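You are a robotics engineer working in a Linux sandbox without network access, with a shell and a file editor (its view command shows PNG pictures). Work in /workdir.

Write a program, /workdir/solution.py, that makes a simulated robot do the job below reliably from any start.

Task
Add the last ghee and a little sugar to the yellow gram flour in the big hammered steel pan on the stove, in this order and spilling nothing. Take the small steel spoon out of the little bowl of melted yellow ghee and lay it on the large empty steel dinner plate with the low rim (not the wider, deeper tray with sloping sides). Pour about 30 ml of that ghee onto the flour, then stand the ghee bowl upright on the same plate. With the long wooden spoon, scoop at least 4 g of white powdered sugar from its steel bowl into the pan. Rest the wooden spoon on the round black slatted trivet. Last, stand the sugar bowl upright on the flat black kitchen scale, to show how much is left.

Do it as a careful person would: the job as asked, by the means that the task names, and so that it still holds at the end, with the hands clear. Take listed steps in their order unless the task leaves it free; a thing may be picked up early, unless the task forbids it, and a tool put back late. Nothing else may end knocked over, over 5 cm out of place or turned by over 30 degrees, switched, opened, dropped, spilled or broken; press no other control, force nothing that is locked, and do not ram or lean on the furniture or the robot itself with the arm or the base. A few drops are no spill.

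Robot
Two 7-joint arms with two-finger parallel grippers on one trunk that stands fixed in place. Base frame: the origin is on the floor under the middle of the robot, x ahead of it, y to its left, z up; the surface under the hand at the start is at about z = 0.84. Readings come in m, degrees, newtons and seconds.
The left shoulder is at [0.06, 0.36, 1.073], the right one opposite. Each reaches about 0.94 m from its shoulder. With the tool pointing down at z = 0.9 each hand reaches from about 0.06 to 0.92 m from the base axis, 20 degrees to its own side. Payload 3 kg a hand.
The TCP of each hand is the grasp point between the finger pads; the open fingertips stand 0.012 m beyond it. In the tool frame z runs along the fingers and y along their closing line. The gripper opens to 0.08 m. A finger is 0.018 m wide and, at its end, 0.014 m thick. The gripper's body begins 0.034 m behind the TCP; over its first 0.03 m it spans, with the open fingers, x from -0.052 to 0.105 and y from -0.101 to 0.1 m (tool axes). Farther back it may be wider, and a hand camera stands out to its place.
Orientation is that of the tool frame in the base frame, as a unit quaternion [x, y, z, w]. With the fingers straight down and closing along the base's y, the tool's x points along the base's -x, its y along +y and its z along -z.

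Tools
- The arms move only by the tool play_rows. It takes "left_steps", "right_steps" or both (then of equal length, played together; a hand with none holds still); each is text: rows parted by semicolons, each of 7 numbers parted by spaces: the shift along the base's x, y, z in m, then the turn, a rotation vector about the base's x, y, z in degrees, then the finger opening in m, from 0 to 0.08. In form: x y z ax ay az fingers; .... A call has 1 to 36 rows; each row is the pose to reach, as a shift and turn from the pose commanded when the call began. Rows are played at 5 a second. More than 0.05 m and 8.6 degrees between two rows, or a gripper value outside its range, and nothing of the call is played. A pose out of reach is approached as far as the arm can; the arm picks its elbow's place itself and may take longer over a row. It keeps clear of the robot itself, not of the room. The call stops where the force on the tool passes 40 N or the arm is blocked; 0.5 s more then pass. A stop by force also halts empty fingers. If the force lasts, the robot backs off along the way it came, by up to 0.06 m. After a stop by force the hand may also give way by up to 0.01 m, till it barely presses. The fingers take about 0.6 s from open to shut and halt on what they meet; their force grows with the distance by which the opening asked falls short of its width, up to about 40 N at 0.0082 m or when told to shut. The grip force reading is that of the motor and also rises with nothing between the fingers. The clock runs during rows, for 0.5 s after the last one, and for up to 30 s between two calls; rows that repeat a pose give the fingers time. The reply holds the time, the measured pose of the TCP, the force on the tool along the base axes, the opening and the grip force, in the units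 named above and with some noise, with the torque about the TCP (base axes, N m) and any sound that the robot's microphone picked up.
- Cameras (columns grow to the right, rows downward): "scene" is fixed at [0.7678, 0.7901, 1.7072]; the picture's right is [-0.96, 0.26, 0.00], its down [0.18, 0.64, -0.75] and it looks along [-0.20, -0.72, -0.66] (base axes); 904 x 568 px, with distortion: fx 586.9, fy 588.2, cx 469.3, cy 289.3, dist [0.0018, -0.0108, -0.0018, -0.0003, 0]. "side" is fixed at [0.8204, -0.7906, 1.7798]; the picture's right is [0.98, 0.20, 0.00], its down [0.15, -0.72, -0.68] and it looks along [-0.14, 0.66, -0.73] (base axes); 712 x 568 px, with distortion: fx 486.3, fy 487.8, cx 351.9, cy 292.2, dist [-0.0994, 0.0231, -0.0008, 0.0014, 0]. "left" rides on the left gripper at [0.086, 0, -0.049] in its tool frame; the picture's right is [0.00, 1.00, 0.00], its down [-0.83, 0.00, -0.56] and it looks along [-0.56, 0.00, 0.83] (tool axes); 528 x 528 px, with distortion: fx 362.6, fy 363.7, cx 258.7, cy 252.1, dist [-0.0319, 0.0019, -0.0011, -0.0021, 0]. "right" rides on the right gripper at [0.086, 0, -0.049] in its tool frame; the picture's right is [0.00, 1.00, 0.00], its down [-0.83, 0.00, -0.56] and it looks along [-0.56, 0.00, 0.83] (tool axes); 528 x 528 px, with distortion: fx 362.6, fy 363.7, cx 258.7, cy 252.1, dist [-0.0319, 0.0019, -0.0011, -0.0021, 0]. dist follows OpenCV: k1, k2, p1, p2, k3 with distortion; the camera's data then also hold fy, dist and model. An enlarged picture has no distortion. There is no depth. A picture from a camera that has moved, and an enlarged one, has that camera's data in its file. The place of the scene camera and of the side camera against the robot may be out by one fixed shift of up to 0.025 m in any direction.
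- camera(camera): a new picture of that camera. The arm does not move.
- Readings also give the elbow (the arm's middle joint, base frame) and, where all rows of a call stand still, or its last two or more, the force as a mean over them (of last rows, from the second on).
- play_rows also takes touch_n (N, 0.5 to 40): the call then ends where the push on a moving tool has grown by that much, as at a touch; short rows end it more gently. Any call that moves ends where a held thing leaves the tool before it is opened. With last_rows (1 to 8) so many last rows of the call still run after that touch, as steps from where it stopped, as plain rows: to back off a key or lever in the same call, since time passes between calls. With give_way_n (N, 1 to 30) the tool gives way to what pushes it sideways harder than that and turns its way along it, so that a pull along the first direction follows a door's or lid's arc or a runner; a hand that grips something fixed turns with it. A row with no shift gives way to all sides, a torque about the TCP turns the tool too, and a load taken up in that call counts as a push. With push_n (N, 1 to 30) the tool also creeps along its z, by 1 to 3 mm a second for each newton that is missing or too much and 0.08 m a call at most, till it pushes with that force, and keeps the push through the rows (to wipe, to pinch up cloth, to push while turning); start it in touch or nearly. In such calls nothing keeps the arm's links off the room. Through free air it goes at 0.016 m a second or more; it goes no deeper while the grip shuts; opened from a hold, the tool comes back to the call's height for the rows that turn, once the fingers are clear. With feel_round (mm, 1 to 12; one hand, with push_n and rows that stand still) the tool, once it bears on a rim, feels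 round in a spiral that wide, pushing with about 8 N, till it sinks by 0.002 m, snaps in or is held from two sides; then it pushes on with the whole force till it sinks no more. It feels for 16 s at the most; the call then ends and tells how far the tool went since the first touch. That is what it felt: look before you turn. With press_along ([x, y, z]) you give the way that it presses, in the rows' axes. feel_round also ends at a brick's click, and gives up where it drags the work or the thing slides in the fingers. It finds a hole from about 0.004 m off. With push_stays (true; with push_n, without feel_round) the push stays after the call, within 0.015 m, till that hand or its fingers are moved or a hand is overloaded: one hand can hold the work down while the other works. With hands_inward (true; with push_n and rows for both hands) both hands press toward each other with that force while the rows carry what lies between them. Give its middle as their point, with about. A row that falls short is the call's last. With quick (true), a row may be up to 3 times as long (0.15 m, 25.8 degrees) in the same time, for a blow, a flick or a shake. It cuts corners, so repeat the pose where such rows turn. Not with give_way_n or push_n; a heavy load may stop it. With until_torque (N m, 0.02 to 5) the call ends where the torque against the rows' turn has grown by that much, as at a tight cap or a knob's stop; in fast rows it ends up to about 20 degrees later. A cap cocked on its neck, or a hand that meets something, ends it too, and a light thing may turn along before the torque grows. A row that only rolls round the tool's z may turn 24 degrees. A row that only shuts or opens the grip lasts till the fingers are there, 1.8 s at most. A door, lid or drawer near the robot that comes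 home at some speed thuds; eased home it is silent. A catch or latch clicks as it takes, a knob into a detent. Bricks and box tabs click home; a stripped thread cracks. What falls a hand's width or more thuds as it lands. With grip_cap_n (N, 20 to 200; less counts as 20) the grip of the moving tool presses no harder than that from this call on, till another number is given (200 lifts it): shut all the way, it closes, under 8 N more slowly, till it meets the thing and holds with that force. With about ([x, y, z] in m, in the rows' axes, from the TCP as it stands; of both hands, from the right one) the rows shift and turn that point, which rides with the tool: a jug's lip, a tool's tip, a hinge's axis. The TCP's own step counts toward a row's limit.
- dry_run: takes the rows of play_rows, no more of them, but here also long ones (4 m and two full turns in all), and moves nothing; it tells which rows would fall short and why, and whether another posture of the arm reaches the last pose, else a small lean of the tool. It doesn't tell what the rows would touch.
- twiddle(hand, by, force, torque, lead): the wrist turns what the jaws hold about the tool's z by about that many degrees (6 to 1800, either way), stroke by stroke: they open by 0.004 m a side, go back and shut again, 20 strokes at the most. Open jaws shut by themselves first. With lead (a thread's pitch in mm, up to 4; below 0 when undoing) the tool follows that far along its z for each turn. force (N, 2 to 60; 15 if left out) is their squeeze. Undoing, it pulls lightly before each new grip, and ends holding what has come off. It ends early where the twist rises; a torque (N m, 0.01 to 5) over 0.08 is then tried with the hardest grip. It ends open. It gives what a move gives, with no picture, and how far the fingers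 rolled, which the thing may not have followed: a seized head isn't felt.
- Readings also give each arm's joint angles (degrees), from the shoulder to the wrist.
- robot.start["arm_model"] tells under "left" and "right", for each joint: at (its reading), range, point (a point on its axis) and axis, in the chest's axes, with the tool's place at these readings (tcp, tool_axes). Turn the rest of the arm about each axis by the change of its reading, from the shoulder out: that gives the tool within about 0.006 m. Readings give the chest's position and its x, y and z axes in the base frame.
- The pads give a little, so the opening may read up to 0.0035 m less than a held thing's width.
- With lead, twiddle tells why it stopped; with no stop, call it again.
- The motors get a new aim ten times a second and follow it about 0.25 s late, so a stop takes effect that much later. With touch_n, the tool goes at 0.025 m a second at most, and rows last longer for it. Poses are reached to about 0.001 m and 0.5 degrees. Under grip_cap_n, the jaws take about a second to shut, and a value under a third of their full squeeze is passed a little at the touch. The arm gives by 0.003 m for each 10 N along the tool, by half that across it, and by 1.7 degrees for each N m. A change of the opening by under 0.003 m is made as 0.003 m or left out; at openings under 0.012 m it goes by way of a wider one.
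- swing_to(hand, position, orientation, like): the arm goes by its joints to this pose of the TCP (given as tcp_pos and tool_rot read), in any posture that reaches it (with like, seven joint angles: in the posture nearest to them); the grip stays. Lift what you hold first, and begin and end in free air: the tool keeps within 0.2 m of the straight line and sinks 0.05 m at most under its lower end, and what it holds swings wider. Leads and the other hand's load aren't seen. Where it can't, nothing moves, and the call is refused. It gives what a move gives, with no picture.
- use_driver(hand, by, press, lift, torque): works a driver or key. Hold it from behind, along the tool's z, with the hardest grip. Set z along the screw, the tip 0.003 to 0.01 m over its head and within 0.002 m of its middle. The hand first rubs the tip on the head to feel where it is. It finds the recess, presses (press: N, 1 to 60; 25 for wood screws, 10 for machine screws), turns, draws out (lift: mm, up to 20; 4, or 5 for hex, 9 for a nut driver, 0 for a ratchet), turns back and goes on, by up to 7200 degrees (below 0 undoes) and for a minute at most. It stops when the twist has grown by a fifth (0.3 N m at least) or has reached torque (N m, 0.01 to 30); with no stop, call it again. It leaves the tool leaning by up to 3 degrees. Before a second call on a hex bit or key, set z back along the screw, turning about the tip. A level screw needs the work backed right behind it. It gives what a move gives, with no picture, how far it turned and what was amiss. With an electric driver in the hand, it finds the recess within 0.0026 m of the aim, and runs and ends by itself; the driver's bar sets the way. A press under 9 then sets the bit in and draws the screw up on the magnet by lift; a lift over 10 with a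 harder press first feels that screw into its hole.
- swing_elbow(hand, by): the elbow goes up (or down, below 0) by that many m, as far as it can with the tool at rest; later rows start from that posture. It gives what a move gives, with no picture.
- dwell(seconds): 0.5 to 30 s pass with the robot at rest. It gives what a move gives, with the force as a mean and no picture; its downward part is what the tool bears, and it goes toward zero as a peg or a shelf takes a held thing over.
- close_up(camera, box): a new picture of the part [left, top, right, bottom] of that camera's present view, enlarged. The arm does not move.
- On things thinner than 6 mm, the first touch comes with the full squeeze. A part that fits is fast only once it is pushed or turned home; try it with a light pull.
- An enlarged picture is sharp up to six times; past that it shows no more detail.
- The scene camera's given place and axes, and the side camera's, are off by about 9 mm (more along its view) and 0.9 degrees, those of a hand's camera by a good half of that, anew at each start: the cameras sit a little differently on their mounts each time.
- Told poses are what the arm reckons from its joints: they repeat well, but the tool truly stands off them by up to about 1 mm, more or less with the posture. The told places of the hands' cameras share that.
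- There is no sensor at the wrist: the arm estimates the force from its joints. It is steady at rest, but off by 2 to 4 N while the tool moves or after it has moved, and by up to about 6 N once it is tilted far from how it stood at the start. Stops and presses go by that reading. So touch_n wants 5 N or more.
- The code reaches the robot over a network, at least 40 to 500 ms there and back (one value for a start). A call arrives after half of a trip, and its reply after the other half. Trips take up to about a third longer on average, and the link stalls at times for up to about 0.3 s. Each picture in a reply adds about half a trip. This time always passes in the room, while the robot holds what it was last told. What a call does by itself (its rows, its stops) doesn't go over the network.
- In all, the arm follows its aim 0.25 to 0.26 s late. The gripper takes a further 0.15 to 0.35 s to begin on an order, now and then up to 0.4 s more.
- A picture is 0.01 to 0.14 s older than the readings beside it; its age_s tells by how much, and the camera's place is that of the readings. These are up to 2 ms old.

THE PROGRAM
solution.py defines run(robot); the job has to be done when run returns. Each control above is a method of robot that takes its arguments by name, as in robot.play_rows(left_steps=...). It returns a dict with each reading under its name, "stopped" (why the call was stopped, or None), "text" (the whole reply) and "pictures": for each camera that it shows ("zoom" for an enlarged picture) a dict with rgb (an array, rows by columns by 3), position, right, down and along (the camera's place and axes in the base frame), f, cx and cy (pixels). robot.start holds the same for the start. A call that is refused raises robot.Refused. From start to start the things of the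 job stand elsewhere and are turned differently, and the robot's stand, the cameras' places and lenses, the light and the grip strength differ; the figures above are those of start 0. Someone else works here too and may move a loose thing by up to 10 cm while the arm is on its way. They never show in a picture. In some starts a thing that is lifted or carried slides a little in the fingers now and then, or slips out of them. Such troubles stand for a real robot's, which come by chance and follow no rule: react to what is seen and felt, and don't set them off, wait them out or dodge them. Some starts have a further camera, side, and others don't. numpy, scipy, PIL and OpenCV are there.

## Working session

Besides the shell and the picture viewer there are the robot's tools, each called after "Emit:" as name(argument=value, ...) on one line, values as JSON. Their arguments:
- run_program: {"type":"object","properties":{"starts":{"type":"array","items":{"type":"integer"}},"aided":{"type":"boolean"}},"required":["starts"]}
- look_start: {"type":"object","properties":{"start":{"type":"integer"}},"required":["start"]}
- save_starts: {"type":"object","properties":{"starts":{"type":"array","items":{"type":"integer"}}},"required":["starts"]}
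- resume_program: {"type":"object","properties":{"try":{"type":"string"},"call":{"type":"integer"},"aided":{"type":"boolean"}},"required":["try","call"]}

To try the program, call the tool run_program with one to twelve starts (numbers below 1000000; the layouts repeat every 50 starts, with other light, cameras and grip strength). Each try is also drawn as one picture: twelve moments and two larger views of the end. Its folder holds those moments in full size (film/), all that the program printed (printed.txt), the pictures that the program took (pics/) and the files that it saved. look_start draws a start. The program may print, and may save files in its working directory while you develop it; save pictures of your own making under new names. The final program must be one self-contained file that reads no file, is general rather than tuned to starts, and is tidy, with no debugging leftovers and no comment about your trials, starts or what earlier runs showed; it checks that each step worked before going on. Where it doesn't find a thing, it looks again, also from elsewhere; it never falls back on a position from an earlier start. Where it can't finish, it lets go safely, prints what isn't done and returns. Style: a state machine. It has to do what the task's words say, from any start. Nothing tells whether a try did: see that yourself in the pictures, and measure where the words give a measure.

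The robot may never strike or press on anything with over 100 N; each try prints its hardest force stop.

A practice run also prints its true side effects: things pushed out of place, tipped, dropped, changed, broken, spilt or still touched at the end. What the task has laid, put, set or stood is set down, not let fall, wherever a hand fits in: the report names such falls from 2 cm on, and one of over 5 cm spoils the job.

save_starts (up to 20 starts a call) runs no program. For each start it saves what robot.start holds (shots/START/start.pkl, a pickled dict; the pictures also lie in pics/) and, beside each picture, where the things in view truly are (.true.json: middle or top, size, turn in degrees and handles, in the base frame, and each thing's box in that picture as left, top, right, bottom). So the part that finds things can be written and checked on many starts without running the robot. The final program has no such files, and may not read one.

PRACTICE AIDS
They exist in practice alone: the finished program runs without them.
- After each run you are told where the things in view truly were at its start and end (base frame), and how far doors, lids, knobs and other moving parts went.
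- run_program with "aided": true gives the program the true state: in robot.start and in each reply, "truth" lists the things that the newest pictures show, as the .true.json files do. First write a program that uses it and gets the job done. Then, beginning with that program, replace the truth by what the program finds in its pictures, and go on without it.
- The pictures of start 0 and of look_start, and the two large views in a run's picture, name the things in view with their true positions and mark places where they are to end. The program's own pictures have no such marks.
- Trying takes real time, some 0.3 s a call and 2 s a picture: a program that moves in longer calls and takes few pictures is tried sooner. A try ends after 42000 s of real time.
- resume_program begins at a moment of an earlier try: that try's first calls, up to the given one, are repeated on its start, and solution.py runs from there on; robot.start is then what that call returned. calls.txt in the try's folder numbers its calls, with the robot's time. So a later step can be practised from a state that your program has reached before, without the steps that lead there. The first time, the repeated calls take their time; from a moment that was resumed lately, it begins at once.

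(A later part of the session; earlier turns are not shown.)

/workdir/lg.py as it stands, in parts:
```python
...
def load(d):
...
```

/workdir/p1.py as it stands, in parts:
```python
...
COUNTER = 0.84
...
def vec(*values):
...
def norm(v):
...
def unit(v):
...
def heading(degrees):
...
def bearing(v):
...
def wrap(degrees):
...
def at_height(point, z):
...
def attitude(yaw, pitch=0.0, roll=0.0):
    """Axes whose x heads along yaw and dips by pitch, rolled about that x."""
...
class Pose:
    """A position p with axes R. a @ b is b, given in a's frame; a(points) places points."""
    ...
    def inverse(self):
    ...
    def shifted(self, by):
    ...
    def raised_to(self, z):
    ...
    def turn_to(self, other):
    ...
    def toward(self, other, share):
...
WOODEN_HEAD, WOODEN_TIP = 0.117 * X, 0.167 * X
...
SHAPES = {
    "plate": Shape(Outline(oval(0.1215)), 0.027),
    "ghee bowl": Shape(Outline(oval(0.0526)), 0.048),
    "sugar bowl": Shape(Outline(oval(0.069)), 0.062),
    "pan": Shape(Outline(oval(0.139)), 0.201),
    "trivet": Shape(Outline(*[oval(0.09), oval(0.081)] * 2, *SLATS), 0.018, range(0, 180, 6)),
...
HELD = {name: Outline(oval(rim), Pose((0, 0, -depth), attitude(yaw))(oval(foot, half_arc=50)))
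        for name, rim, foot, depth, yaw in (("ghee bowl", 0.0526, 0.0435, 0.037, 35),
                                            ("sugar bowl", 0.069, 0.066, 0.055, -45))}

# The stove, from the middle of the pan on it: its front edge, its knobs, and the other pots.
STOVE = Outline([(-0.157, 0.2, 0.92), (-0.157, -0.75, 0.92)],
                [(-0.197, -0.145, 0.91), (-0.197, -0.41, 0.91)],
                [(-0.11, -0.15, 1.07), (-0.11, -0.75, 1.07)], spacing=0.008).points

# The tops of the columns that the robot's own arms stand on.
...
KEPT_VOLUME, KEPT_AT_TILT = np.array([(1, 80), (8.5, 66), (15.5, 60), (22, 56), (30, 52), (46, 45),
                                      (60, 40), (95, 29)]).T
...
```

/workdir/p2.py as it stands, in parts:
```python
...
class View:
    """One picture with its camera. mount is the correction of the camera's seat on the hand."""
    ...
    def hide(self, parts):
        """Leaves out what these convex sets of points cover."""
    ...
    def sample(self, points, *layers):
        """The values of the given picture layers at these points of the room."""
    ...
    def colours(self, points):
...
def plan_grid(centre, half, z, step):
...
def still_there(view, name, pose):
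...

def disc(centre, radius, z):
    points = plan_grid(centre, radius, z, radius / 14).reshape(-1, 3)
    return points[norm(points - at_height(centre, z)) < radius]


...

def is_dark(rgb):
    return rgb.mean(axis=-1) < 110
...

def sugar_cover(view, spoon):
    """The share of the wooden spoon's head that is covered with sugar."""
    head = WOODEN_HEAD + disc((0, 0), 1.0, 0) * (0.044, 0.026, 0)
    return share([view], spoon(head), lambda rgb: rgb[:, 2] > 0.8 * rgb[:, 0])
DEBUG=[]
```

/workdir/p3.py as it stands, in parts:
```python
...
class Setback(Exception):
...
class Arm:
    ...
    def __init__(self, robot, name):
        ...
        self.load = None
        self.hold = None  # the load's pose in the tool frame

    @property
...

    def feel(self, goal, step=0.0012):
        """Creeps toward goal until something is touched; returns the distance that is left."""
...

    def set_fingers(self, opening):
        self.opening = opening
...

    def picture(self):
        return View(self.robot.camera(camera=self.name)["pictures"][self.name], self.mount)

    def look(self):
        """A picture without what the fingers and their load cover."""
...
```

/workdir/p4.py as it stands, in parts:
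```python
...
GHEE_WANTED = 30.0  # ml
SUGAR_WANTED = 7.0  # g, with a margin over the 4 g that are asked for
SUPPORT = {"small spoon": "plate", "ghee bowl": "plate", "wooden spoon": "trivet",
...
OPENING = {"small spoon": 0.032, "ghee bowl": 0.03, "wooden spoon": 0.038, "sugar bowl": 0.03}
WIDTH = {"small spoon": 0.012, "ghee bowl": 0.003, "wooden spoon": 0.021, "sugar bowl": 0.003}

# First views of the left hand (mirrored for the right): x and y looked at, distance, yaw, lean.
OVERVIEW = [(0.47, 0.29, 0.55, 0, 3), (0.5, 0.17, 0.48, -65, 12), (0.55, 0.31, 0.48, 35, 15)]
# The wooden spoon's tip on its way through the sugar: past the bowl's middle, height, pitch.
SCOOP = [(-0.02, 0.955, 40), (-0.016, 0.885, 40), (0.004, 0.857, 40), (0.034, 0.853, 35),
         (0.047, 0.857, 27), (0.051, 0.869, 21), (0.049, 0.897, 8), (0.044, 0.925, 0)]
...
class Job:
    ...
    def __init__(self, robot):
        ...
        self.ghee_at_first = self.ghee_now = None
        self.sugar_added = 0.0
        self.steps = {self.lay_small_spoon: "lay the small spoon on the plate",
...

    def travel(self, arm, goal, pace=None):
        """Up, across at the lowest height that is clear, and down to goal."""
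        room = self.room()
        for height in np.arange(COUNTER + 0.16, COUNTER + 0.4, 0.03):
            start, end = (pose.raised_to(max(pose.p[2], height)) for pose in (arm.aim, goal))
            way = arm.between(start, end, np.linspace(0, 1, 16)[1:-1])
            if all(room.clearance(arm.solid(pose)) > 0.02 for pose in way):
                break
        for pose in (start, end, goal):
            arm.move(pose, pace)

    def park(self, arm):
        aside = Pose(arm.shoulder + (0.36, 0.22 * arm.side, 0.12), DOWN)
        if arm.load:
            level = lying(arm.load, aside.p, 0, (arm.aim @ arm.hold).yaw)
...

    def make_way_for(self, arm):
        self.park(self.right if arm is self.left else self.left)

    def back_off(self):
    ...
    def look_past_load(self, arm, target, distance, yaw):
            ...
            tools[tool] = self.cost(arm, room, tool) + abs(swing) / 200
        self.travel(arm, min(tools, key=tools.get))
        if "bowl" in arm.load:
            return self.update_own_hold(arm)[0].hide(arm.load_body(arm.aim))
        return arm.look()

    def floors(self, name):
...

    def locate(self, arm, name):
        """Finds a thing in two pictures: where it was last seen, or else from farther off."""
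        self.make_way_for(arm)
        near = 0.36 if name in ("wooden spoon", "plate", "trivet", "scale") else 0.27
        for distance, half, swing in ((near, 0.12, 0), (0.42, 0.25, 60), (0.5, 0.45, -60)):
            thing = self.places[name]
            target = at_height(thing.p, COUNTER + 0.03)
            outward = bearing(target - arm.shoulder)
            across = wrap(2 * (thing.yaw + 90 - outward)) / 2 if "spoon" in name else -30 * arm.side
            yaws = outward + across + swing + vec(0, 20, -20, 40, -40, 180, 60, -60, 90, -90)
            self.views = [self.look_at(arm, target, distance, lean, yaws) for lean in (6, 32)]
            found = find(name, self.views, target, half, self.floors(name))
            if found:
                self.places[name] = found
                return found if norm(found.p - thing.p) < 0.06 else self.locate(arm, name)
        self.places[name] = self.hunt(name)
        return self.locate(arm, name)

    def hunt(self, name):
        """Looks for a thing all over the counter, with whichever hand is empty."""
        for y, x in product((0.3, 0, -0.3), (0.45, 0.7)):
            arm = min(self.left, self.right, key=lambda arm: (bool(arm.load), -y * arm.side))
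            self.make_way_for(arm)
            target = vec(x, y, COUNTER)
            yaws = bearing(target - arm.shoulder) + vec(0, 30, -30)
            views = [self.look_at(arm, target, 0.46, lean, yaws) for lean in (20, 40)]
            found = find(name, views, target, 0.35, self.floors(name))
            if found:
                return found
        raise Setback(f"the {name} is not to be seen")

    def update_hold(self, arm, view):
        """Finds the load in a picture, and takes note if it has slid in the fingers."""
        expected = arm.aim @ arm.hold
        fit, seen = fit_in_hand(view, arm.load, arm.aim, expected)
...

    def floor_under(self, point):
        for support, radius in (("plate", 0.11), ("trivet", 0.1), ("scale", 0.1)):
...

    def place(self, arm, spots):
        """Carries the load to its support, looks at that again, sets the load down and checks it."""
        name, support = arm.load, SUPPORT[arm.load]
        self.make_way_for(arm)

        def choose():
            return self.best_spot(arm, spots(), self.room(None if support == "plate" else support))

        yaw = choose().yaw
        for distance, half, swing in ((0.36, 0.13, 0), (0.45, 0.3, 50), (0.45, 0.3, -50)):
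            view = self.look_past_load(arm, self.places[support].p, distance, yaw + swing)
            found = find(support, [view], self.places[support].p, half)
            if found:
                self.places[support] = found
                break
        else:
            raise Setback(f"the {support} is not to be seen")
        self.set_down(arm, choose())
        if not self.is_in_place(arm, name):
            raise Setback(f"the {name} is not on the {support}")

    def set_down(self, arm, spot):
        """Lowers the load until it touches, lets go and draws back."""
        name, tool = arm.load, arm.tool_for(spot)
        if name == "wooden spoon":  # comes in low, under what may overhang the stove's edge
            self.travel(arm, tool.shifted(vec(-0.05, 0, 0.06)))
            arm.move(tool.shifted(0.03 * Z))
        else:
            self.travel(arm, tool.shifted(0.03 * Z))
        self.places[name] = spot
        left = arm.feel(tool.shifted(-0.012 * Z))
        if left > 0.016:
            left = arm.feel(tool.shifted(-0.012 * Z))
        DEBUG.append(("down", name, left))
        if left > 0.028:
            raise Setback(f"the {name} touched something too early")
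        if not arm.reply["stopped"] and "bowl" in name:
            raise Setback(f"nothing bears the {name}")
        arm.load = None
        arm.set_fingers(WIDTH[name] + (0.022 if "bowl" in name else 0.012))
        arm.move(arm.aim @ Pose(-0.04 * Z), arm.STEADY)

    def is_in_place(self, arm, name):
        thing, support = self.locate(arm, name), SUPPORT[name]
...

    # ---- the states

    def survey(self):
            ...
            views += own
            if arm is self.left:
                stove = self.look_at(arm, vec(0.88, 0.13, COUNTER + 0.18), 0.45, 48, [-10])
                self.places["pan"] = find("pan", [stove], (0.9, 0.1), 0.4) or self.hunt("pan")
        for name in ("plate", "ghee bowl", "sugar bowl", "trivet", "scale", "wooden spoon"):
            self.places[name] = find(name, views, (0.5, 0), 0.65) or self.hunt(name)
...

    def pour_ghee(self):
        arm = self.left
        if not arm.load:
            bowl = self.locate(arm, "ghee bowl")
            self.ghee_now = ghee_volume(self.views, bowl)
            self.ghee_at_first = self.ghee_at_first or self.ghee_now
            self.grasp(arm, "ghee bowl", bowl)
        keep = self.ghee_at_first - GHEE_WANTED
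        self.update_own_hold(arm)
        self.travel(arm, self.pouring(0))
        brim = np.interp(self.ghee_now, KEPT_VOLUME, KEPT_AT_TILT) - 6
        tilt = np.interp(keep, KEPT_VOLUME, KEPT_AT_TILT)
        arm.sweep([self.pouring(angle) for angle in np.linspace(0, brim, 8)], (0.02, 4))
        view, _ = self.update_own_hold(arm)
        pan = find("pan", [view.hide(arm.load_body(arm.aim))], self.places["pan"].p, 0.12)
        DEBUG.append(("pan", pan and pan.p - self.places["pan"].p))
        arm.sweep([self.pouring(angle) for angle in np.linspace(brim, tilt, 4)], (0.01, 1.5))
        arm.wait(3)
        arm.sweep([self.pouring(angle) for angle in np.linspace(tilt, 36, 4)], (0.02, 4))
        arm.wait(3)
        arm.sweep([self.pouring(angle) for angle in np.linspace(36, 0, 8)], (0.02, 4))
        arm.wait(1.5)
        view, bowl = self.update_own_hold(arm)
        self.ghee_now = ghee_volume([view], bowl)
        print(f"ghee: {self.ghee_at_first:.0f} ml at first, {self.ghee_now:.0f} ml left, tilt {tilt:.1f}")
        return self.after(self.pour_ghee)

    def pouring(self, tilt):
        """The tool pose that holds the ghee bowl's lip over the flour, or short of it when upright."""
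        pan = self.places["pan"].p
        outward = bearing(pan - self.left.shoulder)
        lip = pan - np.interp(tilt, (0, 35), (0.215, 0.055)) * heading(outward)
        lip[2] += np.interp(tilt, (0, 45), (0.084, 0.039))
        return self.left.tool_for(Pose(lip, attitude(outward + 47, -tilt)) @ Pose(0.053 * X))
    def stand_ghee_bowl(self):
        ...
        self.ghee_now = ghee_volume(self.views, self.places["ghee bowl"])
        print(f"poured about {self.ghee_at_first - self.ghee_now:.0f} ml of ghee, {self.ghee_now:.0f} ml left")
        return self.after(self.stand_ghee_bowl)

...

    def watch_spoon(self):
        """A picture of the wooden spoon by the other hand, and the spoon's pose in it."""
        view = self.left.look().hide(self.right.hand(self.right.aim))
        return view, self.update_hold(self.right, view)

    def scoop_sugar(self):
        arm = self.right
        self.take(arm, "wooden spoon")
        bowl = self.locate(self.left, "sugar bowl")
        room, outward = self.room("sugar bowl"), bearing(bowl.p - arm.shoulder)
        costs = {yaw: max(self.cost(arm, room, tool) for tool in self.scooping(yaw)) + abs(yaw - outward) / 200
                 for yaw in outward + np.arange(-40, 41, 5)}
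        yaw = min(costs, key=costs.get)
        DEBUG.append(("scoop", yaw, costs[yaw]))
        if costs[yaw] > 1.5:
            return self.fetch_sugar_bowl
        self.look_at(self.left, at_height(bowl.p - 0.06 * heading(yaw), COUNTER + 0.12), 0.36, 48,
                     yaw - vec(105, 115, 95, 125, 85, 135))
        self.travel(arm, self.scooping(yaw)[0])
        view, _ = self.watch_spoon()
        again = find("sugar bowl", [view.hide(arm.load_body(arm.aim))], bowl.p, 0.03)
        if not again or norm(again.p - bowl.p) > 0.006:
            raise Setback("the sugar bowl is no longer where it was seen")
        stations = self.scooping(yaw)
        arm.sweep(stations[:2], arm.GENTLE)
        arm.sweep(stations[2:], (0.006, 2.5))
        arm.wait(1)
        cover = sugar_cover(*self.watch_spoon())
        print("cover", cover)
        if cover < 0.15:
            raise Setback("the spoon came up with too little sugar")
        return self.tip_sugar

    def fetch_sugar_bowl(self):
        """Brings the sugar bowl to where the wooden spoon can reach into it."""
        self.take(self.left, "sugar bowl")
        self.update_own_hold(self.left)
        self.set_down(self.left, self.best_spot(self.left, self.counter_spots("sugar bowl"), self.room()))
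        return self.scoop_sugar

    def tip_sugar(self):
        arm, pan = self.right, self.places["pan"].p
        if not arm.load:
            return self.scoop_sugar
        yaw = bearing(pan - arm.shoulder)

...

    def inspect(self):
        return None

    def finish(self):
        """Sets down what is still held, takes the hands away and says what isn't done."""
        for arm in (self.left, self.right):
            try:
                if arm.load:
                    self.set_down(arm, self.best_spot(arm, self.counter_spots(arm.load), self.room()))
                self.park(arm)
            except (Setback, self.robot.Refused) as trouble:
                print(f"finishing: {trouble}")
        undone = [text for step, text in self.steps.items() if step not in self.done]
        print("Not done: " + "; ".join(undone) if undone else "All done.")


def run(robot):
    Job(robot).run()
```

```bash
cd /workdir
python3 - <<'E'
import re
def sub(f,a,b,cnt=1):
    s=open(f).read(); assert s.count(a)>=1,(f,a); open(f,'w').write(s.replace(a,b,cnt))
def between(f,a,b,new):
    s=open(f).read(); i=s.index(a); j=s.index(b,i); open(f,'w').write(s[:i]+new+s[j:])

# ---- p1
sub('p1.py','''                [(-0.197, -0.145, 0.91), (-0.197, -0.41, 0.91)],
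''','''                [(-0.197, -0.145, 0.91), (-0.197, -0.41, 0.91)],
                [(-0.183, -0.45, 0.97), (-0.183, -0.47, 0.97)],
''')
sub('p1.py',"# The stove, from the middle of the pan on it: its front edge, its knobs, and the other pots.",
 "# The stove, from the middle of the pan on it: its front edge, its knobs, a handle, the other pots.")
# ---- p2
between('p2.py','def sugar_cover','DEBUG=[]','''def sugar_cover(view, spoon):
    """The share of the wooden spoon's head that is covered with sugar."""
    head = WOODEN_HEAD + disc((0, 0), 1.0, 0) * (0.044, 0.026, 0)
    return share([view], spoon(head), is_sugar)


def sugar_area(view, pan):
    """Square centimetres of the flour that are covered with sugar."""
    return is_sugar(view.colours(disc(pan.p, 0.085, pan.p[2] - 0.02, 0.001))).sum() / 100
''')
sub('p2.py','''def disc(centre, radius, z):
    points = plan_grid(centre, radius, z, radius / 14).reshape(-1, 3)''','''def disc(centre, radius, z, step=None):
    points = plan_grid(centre, radius, z, step or radius / 14).reshape(-1, 3)''')
sub('p2.py','''def is_dark(rgb):''','''def is_sugar(rgb):
    """Tells sugar from flour and wood, which are both poor in blue."""
    return rgb[:, 2] > 0.82 * rgb[:, 0]


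def is_dark(rgb):''')
# ---- p3
sub('p3.py','''        self.hold = None  # the load's pose in the tool frame
''','''        self.grip = self.hold = None  # the load's pose in the tool frame: when taken, and now
''')
between('p3.py','    def feel(','    def set_fingers','''    def creep(self, goal, step):
        """Creeps toward goal, by step a row, until something is touched."""
        rows = int(self.rows_needed(self.aim, goal, (step, 2))) + 1
        poses = self.between(self.aim, goal, np.arange(1, rows + 1) / rows)
        for first in range(0, rows, 36):
            self.play(poses[first:first + 36], touch_n=6)
            if self.reply["stopped"]:
                break

    def feel(self, goal, beyond=0.0, step=0.0012):
        """Feels its way to goal, or this far beyond, and returns how far short of goal it ended.

        The force reading is rough, so a touch that comes early is tried a second time.
        """
        way = unit(goal.p - self.aim.p)
        self.creep(goal.shifted(beyond * way), step)
        if (goal.p - self.aim.p) @ way > 0.005:
            self.move(self.aim.shifted(-0.004 * way))
            self.creep(goal.shifted(beyond * way), 0.0012)
        return (goal.p - self.aim.p) @ way

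''')
# ---- p4
between('p4.py','    def travel(','    def park(','''    def travel(self, arm, goal, pace=None):
        """Up, across at the lowest height that is clear even if the load sags, and down to goal."""
        if norm((goal.p - arm.aim.p)[:2]) < 0.02 and norm(arm.aim.turn_to(goal)) < 12:
            return arm.move(goal, pace)
        room, sag = self.room(), SAG.get(arm.load, 0.0) * Z
        for height in np.arange(COUNTER + 0.16, COUNTER + 0.4, 0.03):
            start, end = (pose.raised_to(max(pose.p[2], height)) for pose in (arm.aim, goal))
            way = arm.between(start, end, np.linspace(0, 1, 16)[1:-1])
            if all(room.clearance(arm.solid(pose) - sag) > 0.02 for pose in way):
                break
        for pose in (start, end, goal):
            arm.move(pose, pace)

''')
sub('p4.py','''WIDTH = {"small spoon": 0.012, "ghee bowl": 0.003, "wooden spoon": 0.021, "sugar bowl": 0.003}
''','''WIDTH = {"small spoon": 0.012, "ghee bowl": 0.003, "wooden spoon": 0.021, "sugar bowl": 0.003}
SAG = {"small spoon": 0.02, "ghee bowl": 0.02, "wooden spoon": 0.07, "sugar bowl": 0.02}
''')
sub('p4.py','''        self.travel(arm, min(tools, key=tools.get))
        if "bowl" in arm.load:
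            return self.update_own_hold(arm)[0].hide(arm.load_body(arm.aim))
        return arm.look()
''','''        self.travel(arm, min(tools, key=tools.get))
        return arm.look()
''')
between('p4.py','    def locate(','    def hunt(','''    def locate(self, arm, name):
        """Finds a thing in two pictures: where it was last seen, or else from farther off."""
        near = 0.36 if name in ("wooden spoon", "plate", "trivet", "scale") else 0.27
        for distance, half, swing in [(near, 0.12, 0), (0.42, 0.25, 60), (0.5, 0.45, -60)] * 2:
            self.make_way_for(arm)
            thing = self.places[name]
            target = at_height(thing.p, COUNTER + 0.03)
            outward = bearing(target - arm.shoulder)
            across = wrap(2 * (thing.yaw + 90 - outward)) / 2 if "spoon" in name else -30 * arm.side
            yaws = outward + across + swing + vec(0, 20, -20, 40, -40, 180, 60, -60, 90, -90)
            self.views = [self.look_at(arm, target, distance, lean, yaws) for lean in (6, 32)]
            found = find(name, self.views, target, half, self.floors(name))
            self.places[name] = found or (self.hunt(name) if half > 0.4 else thing)
            if found and norm(found.p - thing.p) < 0.06:
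                return found
        raise Setback(f"the {name} is not to be seen from near")

    def locate_pan(self, arm):
        self.make_way_for(arm)
        target = vec(0.88, 0.13, COUNTER + 0.18)
        view = self.look_at(arm, target, 0.45, 48, [bearing(target - arm.shoulder)])
        self.places["pan"] = find("pan", [view], target, 0.4) or self.hunt("pan")

    def locate_support(self, arm, yaw):
        """Finds what the load is to be set down on, looking past the load."""
        support = SUPPORT[arm.load]
        for distance, half, swing in ((0.36, 0.13, 0), (0.45, 0.3, 50), (0.45, 0.3, -50)):
            view = self.look_past_load(arm, self.places[support].p, distance, yaw + swing)
            found = find(support, [view], self.places[support].p, half)
            if found:
                break
        self.places[support] = found or self.locate(self.other(arm), support)

''')
between('p4.py','    def update_hold(','    def floor_under(','''    def watch_spoon(self):
        """Notes how far the wooden spoon has swung in the right hand, as seen by the left one."""
        arm = self.right
        view = self.left.look().hide(arm.hand(arm.aim))
        fit, seen = fit_in_hand(view, SHAPES[arm.load].outline, arm.aim, arm.hold,
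                                (0.002, 0.002, 0.002), (0, 20, 0), (3, 1.5))
        DEBUG.append(("spoon", fit, norm(arm.grip.turn_to(seen))))
        if fit < 0.4:
            raise Setback("the wooden spoon is not seen in the hand")
        arm.hold = Pose((0, 0, 0), seen.R @ arm.hold.R.T) @ arm.hold
        return view

    # ---- taking and setting down

    def take(self, arm, name):
        """Takes the thing, unless the hand has it already."""
        if arm.load != name:
            self.grasp(arm, name, self.locate(arm, name))

    def grasp(self, arm, name, seen):
        room, opening = self.room(name), OPENING[name]
        thing, grip, _ = min(grips(name, seen), key=lambda way: way[2] + self.cost(
            arm, room, way[0] @ way[1], opening))
        tool = self.above_floor(arm, thing @ grip, opening)
        arm.opening = opening
        self.travel(arm, tool @ Pose(-0.05 * Z))
        if not still_there(arm.look(), name, seen):
            raise Setback(f"the {name} is no longer where it was seen")
        if arm.feel(tool, step=0.003) > 0.005:
            raise Setback(f"the fingers met something on their way to the {name}")
        arm.set_fingers(0.0)
        if not 0.45 * WIDTH[name] < arm.gap < WIDTH[name] + 0.006:
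            raise Setback(f"the fingers missed the {name}")
        self.places[name] = thing
        arm.take_load(name, thing)
        arm.move(arm.aim.shifted(0.03 * Z), arm.GENTLE)
        arm.wait(2 if name == "small spoon" else 0.5)  # lets the ghee drip off
        if "bowl" in name:
            self.make_sure_of_bowl(arm)

    def make_sure_of_bowl(self, arm):
        """A picture of the held bowl. One that has slid far is put back, to be taken anew."""
        name, view = arm.load, arm.look(hide_load=False)
        if norm(arm.hold.p - arm.grip.p) > 0.01:
            self.set_down(arm, self.places[name])
            raise Setback(f"the {name} slid in the fingers")
        return view

    def above_floor(self, arm, tool, opening):
        """The tool pose, raised if need be till the hand just clears what lies under it."""
        lowest = np.vstack(arm.hand(tool, opening))[:, 2].min()
        return tool.shifted(max(0.0, self.floor_under(tool.p) + 0.001 - lowest) * Z)

''')
between('p4.py','    def place(','    def is_in_place','''    def place(self, arm, spots):
        """Carries the load to its support, looks at that again, sets the load down and checks it."""
        name, support = arm.load, SUPPORT[arm.load]

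        def choose():
            return self.best_spot(arm, spots(), self.room(None if support == "plate" else support))

        self.make_way_for(arm)
        for _ in range(2):
            self.locate_support(arm, choose().yaw)
            self.make_way_for(arm)
            spot = choose()
            self.hover(arm, spot)
            if still_there(arm.look(), support, self.places[support]):
                break
        self.set_down(arm, spot)
        if not self.is_in_place(arm, name):
            raise Setback(f"the {name} is not on the {support}")

    def hover(self, arm, spot):
        self.travel(arm, arm.tool_for(spot).shifted((0.05 + SAG[arm.load]) * Z))

    def set_down(self, arm, spot):
        """Lowers the load until it is borne, lets go and draws back.

        The wooden spoon swings in the fingers rather than push back, so it goes by height alone.
        """
        name, tool = arm.load, self.above_floor(arm, arm.tool_for(spot), None)
        self.hover(arm, spot)
        arm.move(tool.shifted(0.03 * Z), arm.GENTLE)
        short = arm.feel(tool, beyond=0.001 if name == "wooden spoon" else 0.03)
        DEBUG.append(("down", name, short))
        if short > 0.02:
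            raise Setback(f"the {name} touched something too early")
        if short < -0.025:
            raise Setback(f"nothing bears the {name}")
        self.places[name] = spot
        arm.let_go(WIDTH[name] + (0.022 if "bowl" in name else 0.012))

''')
sub('p4.py','''    def make_way_for(self, arm):
        self.park(self.right if arm is self.left else self.left)
''','''    def other(self, arm):
        return self.right if arm is self.left else self.left

    def make_way_for(self, arm):
        self.park(self.other(arm))
''')
sub('p4.py','''            if arm is self.left:
                stove = self.look_at(arm, vec(0.88, 0.13, COUNTER + 0.18), 0.45, 48, [-10])
                self.places["pan"] = find("pan", [stove], (0.9, 0.1), 0.4) or self.hunt("pan")
''','''            if arm is self.left:
                self.locate_pan(arm)
''')
between('p3.py','    def picture(self):','    def look(self):','''    def take_load(self, name, pose):
        """Notes what the fingers have closed on; closing may have drawn a bowl aside."""
        self.load, self.hold = name, self.aim.inverse() @ pose
        if name in HELD:
            _, self.hold = fit_in_hand(self.picture(), HELD[name], self.aim, self.hold,
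                                       (0.004, 0.002, 0.0015), (0, 0, 0), (5, 3))
            DEBUG.append(("ref", name, _, (self.hold.p - (self.aim.inverse() @ pose).p) * 1000))
        self.grip = self.hold

    def let_go(self, opening):
        self.load = None
        self.set_fingers(opening)
        self.move(self.aim @ Pose(-0.04 * Z), self.STEADY)

    def picture(self):
        return View(self.robot.camera(camera=self.name)["pictures"][self.name], self.mount)

''')
s=open('p3.py').read(); i=s.index('    def look(self):')
open('p3.py','w').write(s[:i]+'''    def look(self, hide_load=True):
        """A picture without what the fingers cover. Takes note if a held bowl has slid."""
        view = self.picture()
        if self.load in HELD and (self.aim @ self.hold).tilt < 15:
            fit, seen = fit_in_hand(view, HELD[self.load], self.aim, self.hold,
                                    (0.001, 0.0005, 0.015), (2, 5, 0), (5, 3))
            slid = norm(seen.p - self.hold.p) > 0.005 or norm(self.hold.turn_to(seen)) > 3.5
            DEBUG.append(("hold", self.load, fit, (seen.p - self.hold.p) * 1000, self.hold.turn_to(seen)))
            if slid and fit > 0.5:
                self.hold = seen
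        return view.hide(self.hand(self.aim)[:4] + (self.load_body(self.aim) if hide_load else []))
''')
between('p4.py','    def pour_ghee(','    def pouring(','''    def pour_ghee(self):
        arm = self.left
        if not arm.load:
            bowl = self.locate(arm, "ghee bowl")
            self.ghee_now = ghee_volume(self.views, bowl)
            self.ghee_at_first = self.ghee_at_first or self.ghee_now
            self.grasp(arm, "ghee bowl", bowl)
        keep = self.ghee_at_first - GHEE_WANTED
        self.make_way_for(arm)
        self.travel(arm, self.pouring(0))
        view = self.make_sure_of_bowl(arm)
        DEBUG.append(("gauge0", ghee_volume([view], arm.aim @ arm.hold)))
        brim = np.interp(self.ghee_now, KEPT_VOLUME, KEPT_AT_TILT) - 6
        tilt = np.interp(keep, KEPT_VOLUME, KEPT_AT_TILT)
        self.tilt_ghee(0, brim, arm.STEADY)
        if not still_there(arm.look(), "pan", self.places["pan"]):
            self.tilt_ghee(brim, 0, arm.STEADY)
            self.locate_pan(self.right)
            return self.pour_ghee
        self.tilt_ghee(brim, tilt, (0.01, 1.5))
        arm.wait(3)
        self.tilt_ghee(tilt, brim, arm.STEADY)
        arm.wait(3)  # lets the lip drip off over the pan
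        self.tilt_ghee(brim, 0, arm.STEADY)
        arm.wait(1.5)
        self.ghee_now = ghee_volume([arm.look(hide_load=False)], arm.aim @ arm.hold)
        DEBUG.append(("gauge1", self.ghee_at_first, self.ghee_now, tilt))
        return self.after(self.pour_ghee)

    def tilt_ghee(self, start, end, pace):
        self.left.sweep([self.pouring(tilt) for tilt in np.linspace(start, end, 6)[1:]], pace)

''')
sub('p4.py','''        print(f"poured about {self.ghee_at_first - self.ghee_now:.0f} ml of ghee, {self.ghee_now:.0f} ml left")
''','''        print(f"poured about {self.ghee_at_first - self.ghee_now:.0f} ml of ghee")
''')
between('p4.py','    def watch_spoon(self):\n        """A picture of the wooden','    def inspect(','''    def scoop_sugar(self):
        arm = self.right
        self.take(arm, "wooden spoon")
        bowl, room = self.places["sugar bowl"], self.room("sugar bowl")
        outward = bearing(bowl.p - arm.shoulder)
        costs = {outward + swing: abs(swing) / 200
                 + max(self.cost(arm, room, tool) for tool in self.scooping(outward + swing))
                 for swing in range(-40, 41, 5)}
        yaw = min(costs, key=costs.get)
        DEBUG.append(("scoop", yaw, costs[yaw]))
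        if costs[yaw] > 1.5:
            return self.fetch_sugar_bowl
        self.look_at(self.left, at_height(bowl.p - 0.06 * heading(yaw), COUNTER + 0.13), 0.36, 48,
                     yaw - vec(105, 115, 95, 125, 85, 135))
        self.travel(arm, self.scooping(yaw)[0])
        seen = find("sugar bowl", [self.watch_spoon().hide(arm.load_body(arm.aim))], bowl.p, 0.03)
        DEBUG.append(("bowl", seen and (seen.p - bowl.p) * 1000))
        if not seen or norm(seen.p - bowl.p) > 0.008:
            self.locate(self.left, "sugar bowl")
            return self.scoop_sugar
        self.places["sugar bowl"] = bowl.toward(seen, 0.5)
        stations = self.scooping(yaw)
        arm.sweep(stations[:2], arm.GENTLE)
        arm.sweep(stations[2:], (0.006, 2.5))
        arm.wait(1)
        cover = sugar_cover(self.watch_spoon(), arm.aim @ arm.hold)
        DEBUG.append(("cover", cover))
        return self.tip_sugar if cover > 0.05 else self.scoop_sugar

    def fetch_sugar_bowl(self):
        """Brings the sugar bowl to where the wooden spoon can reach into it."""
        self.take(self.left, "sugar bowl")
        self.put_on_counter(self.left)
        self.locate(self.left, "sugar bowl")
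        return self.scoop_sugar

    def tip_sugar(self):
        arm, pan = self.right, self.places["pan"]
        if not arm.load:
            return self.scoop_sugar
        yaw = bearing(pan.p - arm.shoulder)
        before = self.look_at(self.left, pan.p - 0.06 * heading(yaw), 0.42, 55,
                              yaw - vec(80, 70, 90, 60))
        pan = self.places["pan"] = find("pan", [before], pan.p, 0.15) or self.hunt("pan")

        def over_pan(roll, pitch=0):
            head = pan.p - 0.045 * heading(yaw) + 0.048 * Z
            return arm.tool_for(Pose(head, attitude(yaw, pitch, roll)) @ Pose(-WOODEN_HEAD))

        self.travel(arm, over_pan(0, -5).shifted(0.06 * Z), arm.GENTLE)
        self.watch_spoon()
        arm.move(over_pan(0), arm.GENTLE)
        arm.sweep([over_pan(roll) for roll in range(-10, -91, -10)], (0.02, 4))
        arm.wait(1)
        arm.sweep([over_pan(roll) for roll in range(-80, 1, 10)], (0.03, 6))
        arm.move(arm.aim.shifted(0.06 * Z))
        after = self.watch_spoon().hide(arm.load_body(arm.aim))
        self.sugar_seen += sugar_area(after, pan) - sugar_area(before, pan)
        print(f"sugar covers {self.sugar_seen:.0f} square cm of the flour")
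        return self.scoop_sugar if self.sugar_seen < SUGAR_WANTED else self.after(self.scoop_sugar)

    def rest_wooden_spoon(self):
        arm = self.right
        self.take(arm, "wooden spoon")
        # Making up for all of a droop would bring the hand camera down on the counter.
        arm.hold = arm.grip.toward(arm.hold, 0.5)
        self.place(arm, self.trivet_spots)
        return self.after(self.rest_wooden_spoon)

    def weigh_sugar_bowl(self):
        self.take(self.left, "sugar bowl")
        self.place(self.left, self.scale_spots)
        return self.after(self.weigh_sugar_bowl)

''')
sub('p4.py','''    # ---- the states
''','''    def scale_spots(self):
        middle = middle_of("scale", self.places["scale"])
        return [(lying("sugar bowl", middle, FLOOR["scale"], yaw), 0) for yaw in range(0, 360, 10)]

    # ---- the states
''')
sub('p4.py','''    def is_in_place''','''    def put_on_counter(self, arm):
        self.make_way_for(arm)
        self.set_down(arm, self.best_spot(arm, self.counter_spots(arm.load), self.room()))

    def is_in_place''')
between('p4.py','    def inspect(','        undone =','''    def inspect(self):
        """Looks whether what was set down earlier is still in place."""
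        for step, name in ((self.lay_small_spoon, "small spoon"),
                           (self.stand_ghee_bowl, "ghee bowl"),
                           (self.rest_wooden_spoon, "wooden spoon")):
            if not self.is_in_place(self.right, name):
                self.done.remove(step)
                return step
        return None

    def finish(self):
        """Sets down what is still held, takes the hands away and says what isn't done."""
        for arm, _ in product((self.left, self.right), range(2)):
            try:
                if arm.load:
                    self.put_on_counter(arm)
                self.park(arm)
            except (Setback, self.robot.Refused) as trouble:
                print(f"finishing: {trouble}")
                self.back_off()
''')
sub('p4.py','self.sugar_added = 0.0','self.sugar_seen = 0.0')
sub('p4.py','SUGAR_WANTED = 7.0  # g, with a margin over the 4 g that are asked for','SUGAR_WANTED = 1.0  # square cm of flour covered with sugar')
sub('p4.py','SCOOP = [(-0.02, 0.955, 40)','SCOOP = [(-0.02, 0.99, 40)')
E
cat > pweigh.py <<'E'


# ---- dev: weighing experiment
class Job(Job):
    def floors(self, name):
        return [COUNTER, FLOOR['plate'], FLOOR['scale']] if name=='ghee bowl' else super().floors(name)
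    def gauge(self, tag):
        b=self.places['ghee bowl']; DEBUG.append((tag, ghee_volume(self.views,b)))
    def read(self, tag):
        sc=self.places['scale']; d=sc((-0.087,0,0))
        v=self.look_at(self.left, d, 0.27, 30, sc.yaw+vec(0,20,-20,40,-40,60,-60))
        g=plan_grid((0,0),.04,0,.0004)[60:140][::-1,::-1]+(-.087,0,0)
        cv2.imwrite(f'disp_{tag}.png', v.sample(sc(g),v.rgb)[0][...,::-1])
    def weigh(self, name, tag):
        arm=self.left
        for k in range(4):
            try:
                if tag not in self.weighed:
                    if not arm.load:
                        home=self.locate(arm,name)
                        if name=='ghee bowl': self.gauge(tag+'_before')
                        self.grasp(arm,name,home); self.home=self.places[name]
                    m=middle_of('scale',self.places['scale'])
                    self.set_down(arm,self.best_spot(arm,[(lying(name,m,FLOOR['scale'],y),0) for y in range(0,360,10)],self.room('scale')))
                    self.read(tag); self.weighed.add(tag)
                if not arm.load:
                    seen=self.locate(arm,name)
                    if name=='ghee bowl': self.gauge(tag+'_scale')
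                    self.grasp(arm,name,seen)
                self.set_down(arm,self.home); self.locate(arm,name); return
            except Setback as t: print('weigh',t); self.back_off()
    weighed=None
    def after(self, step):
        if self.weighed is None: self.weighed=set()
        if step==self.lay_small_spoon: self.weigh('ghee bowl','g0')
        if step==self.stand_ghee_bowl: self.weigh('ghee bowl','g1'); self.weigh('sugar bowl','s0')
        if step==self.weigh_sugar_bowl: self.read('s1')
        return super().after(step)
E
cat > build.sh <<'E'
cd /workdir; cat p1.py p2.py p3.py p4.py > solution.py; [ "$1" = weigh ] && cat pweigh.py >> solution.py; [ -n "$1" ] && cat pdev.py >> solution.py; python3 -c "import ast;ast.parse(open('solution.py').read())" && wc -l solution.py
E
sh build.sh weigh; python3 -m pyflakes solution.py 2>&1 | head; python3 sim.py | cut -c1-210 | awk 'NR%4==1 || /^(33|40|17| 2|24|36) /'
```

```text
1373 solution.py
python3.13: No module named pyflakes
 0 |sm g0/19 p0,0/14 [53 -14]y75 |gh g0/35 pour0.2 p0,0/24 [-39 -22]y15 |wo g0/17 l-20 sc0 p0,0/40 [-8 -18]y65 c139 |su g0/40 p0,0/40 [20 0]y30
 2 |sm g0/20 p0.1,0/14 [53 -14]y75 |gh g0/31 pour0 p0,0/24 [-39 -22]y15 |wo g0/17 l-20 sc0 p0.1,0.1/20 [-22 12]y-65 c100 |su g0/40 p0,0/40 [20 0]y90
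 4 |sm g0/20 p0,0/14 [53 -14]y75 |gh g0/40 pour0 p0,0/24 [-39 -22]y15 |wo g0/17 l-20 sc0 p0,0/26 [-5 -19]y75 c95 |su g0/35 p0,0/40 [20 0]y100
 8 |sm g0/20 p0.8,0/14 [53 -14]y75 |gh g0/38 pour0 p0,0/24 [-39 -22]y15 |wo g0/17 l-20 sc0 p0,0/21 [-2 -20]y85 c23 |su g0/40 p0.2,0/40 [20 0]y100
12 |sm g0/20 p0.8,0/14 [53 -14]y75 |gh g0/34 pour0 p0,0/24 [-39 -22]y15 |wo g0/17 l-20 sc0 p0.1,0/40 [ 5 -24]y65 c31 |su g0/40 p0.2,0/40 [20 0]y100
16 |sm g0/20 p0.1,0/14 [53 -14]y75 |gh g0/34 pour0 p0,0/24 [-39 -22]y15 |wo g0/17 l-20 sc0 p0.1,0.1/22 [-8 18]y-65 c103 |su g0/40 p0,0/40 [20 0]y90
17 |sm g0/19 p0.8,0/14 [53 -14]y75 |gh g0/40 pour0 p0,0/24 [-39 -22]y15 |wo g0/17 l-20 sc0 p0,0/23 [-32 -17]y85 c2 |su g0/40 p0.2,0/40 [20 0]y100
20 |sm g0/20 p0,0/14 [53 -14]y75 |gh g0/34 pour0 p0,0/24 [-39 -22]y15 |wo g0/17 l-20 sc0 p0,0/40 [-8 -18]y65 c130 |su g0/36 p0,0/40 [20 0]y100
24 |sm g0/19 p0,0/14 [53 -14]y75 |gh g0/35 pour0.2 p0,0/24 [-39 -22]y15 |wo g0/17 l-20 sc1.6 p0,0/28 [-3 -20]y80 c8 |su g0/33 p0,0/40 [20 0]y30
28 |sm g0/20 p0.4,0/14 [53 -14]y75 |gh g0/31 pour0 p0,0/24 [-39 -22]y15 |wo g0.2/17 l-20 sc0 p0,0/40 [-13 -15]y50 c127 |su g0/40 p0,0/40 [20 0]y80
32 |sm g0/19 p0.9,0/13 [0 35]y150 |gh g0/40 pour0 p0,0/18 [-23 -39]y45 |wo g0.8/12 l-10 sc0 p0,0/40 [-10 -17]y60 c45 |su g0/40 p0.1,0/40 [20 0]y80
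33 |sm g0/20 p0.1,0/14 [53 -14]y75 |gh g0/34 pour0 p0,0/24 [-39 -22]y15 |wo g0/17 l-20 sc0 p0.1,0.1/20 [-36  5]y-65 c107 |su g0/37 p0,0/40 [20 0]y90
36 |sm g0/19 p0,0/14 [53 -14]y75 |gh g0/34 pour0 p0,0/24 [-39 -23]y15 |wo g0/17 l-20 sc0.8 p0.1,0/40 [-8 -18]y65 c96 |su g0/40 p0,0/40 [20 0]y100
40 |sm g0/19 p0.8,0/14 [53 -14]y75 |gh g0/35 pour0 p0,0/24 [-39 -22]y15 |wo g0/17 l-20 sc0 p0.3,0.3/17 [-22 12]y-65 c113 |su g0/40 p0.2,0/40 [20 0]y100
44 |sm g0/19 p0.4,0/14 [53 -14]y75 |gh g0/40 pour0 p0,0/24 [-39 -22]y15 |wo g0.2/17 l-20 sc0 p0,0/25 [ 3 -25]y60 c129 |su g0/40 p0,0/40 [20 0]y80
48 |sm g0/20 p0.2,0/13 [0 35]y150 |gh g0/34 pour0 p0,0/18 [-23 -39]y75 |wo g0.1/12 l-10 sc0 p0.1,0.1/22 [-8 18]y-65 c102 |su g0/40 p0.2,0/40 [20 0]y90
```

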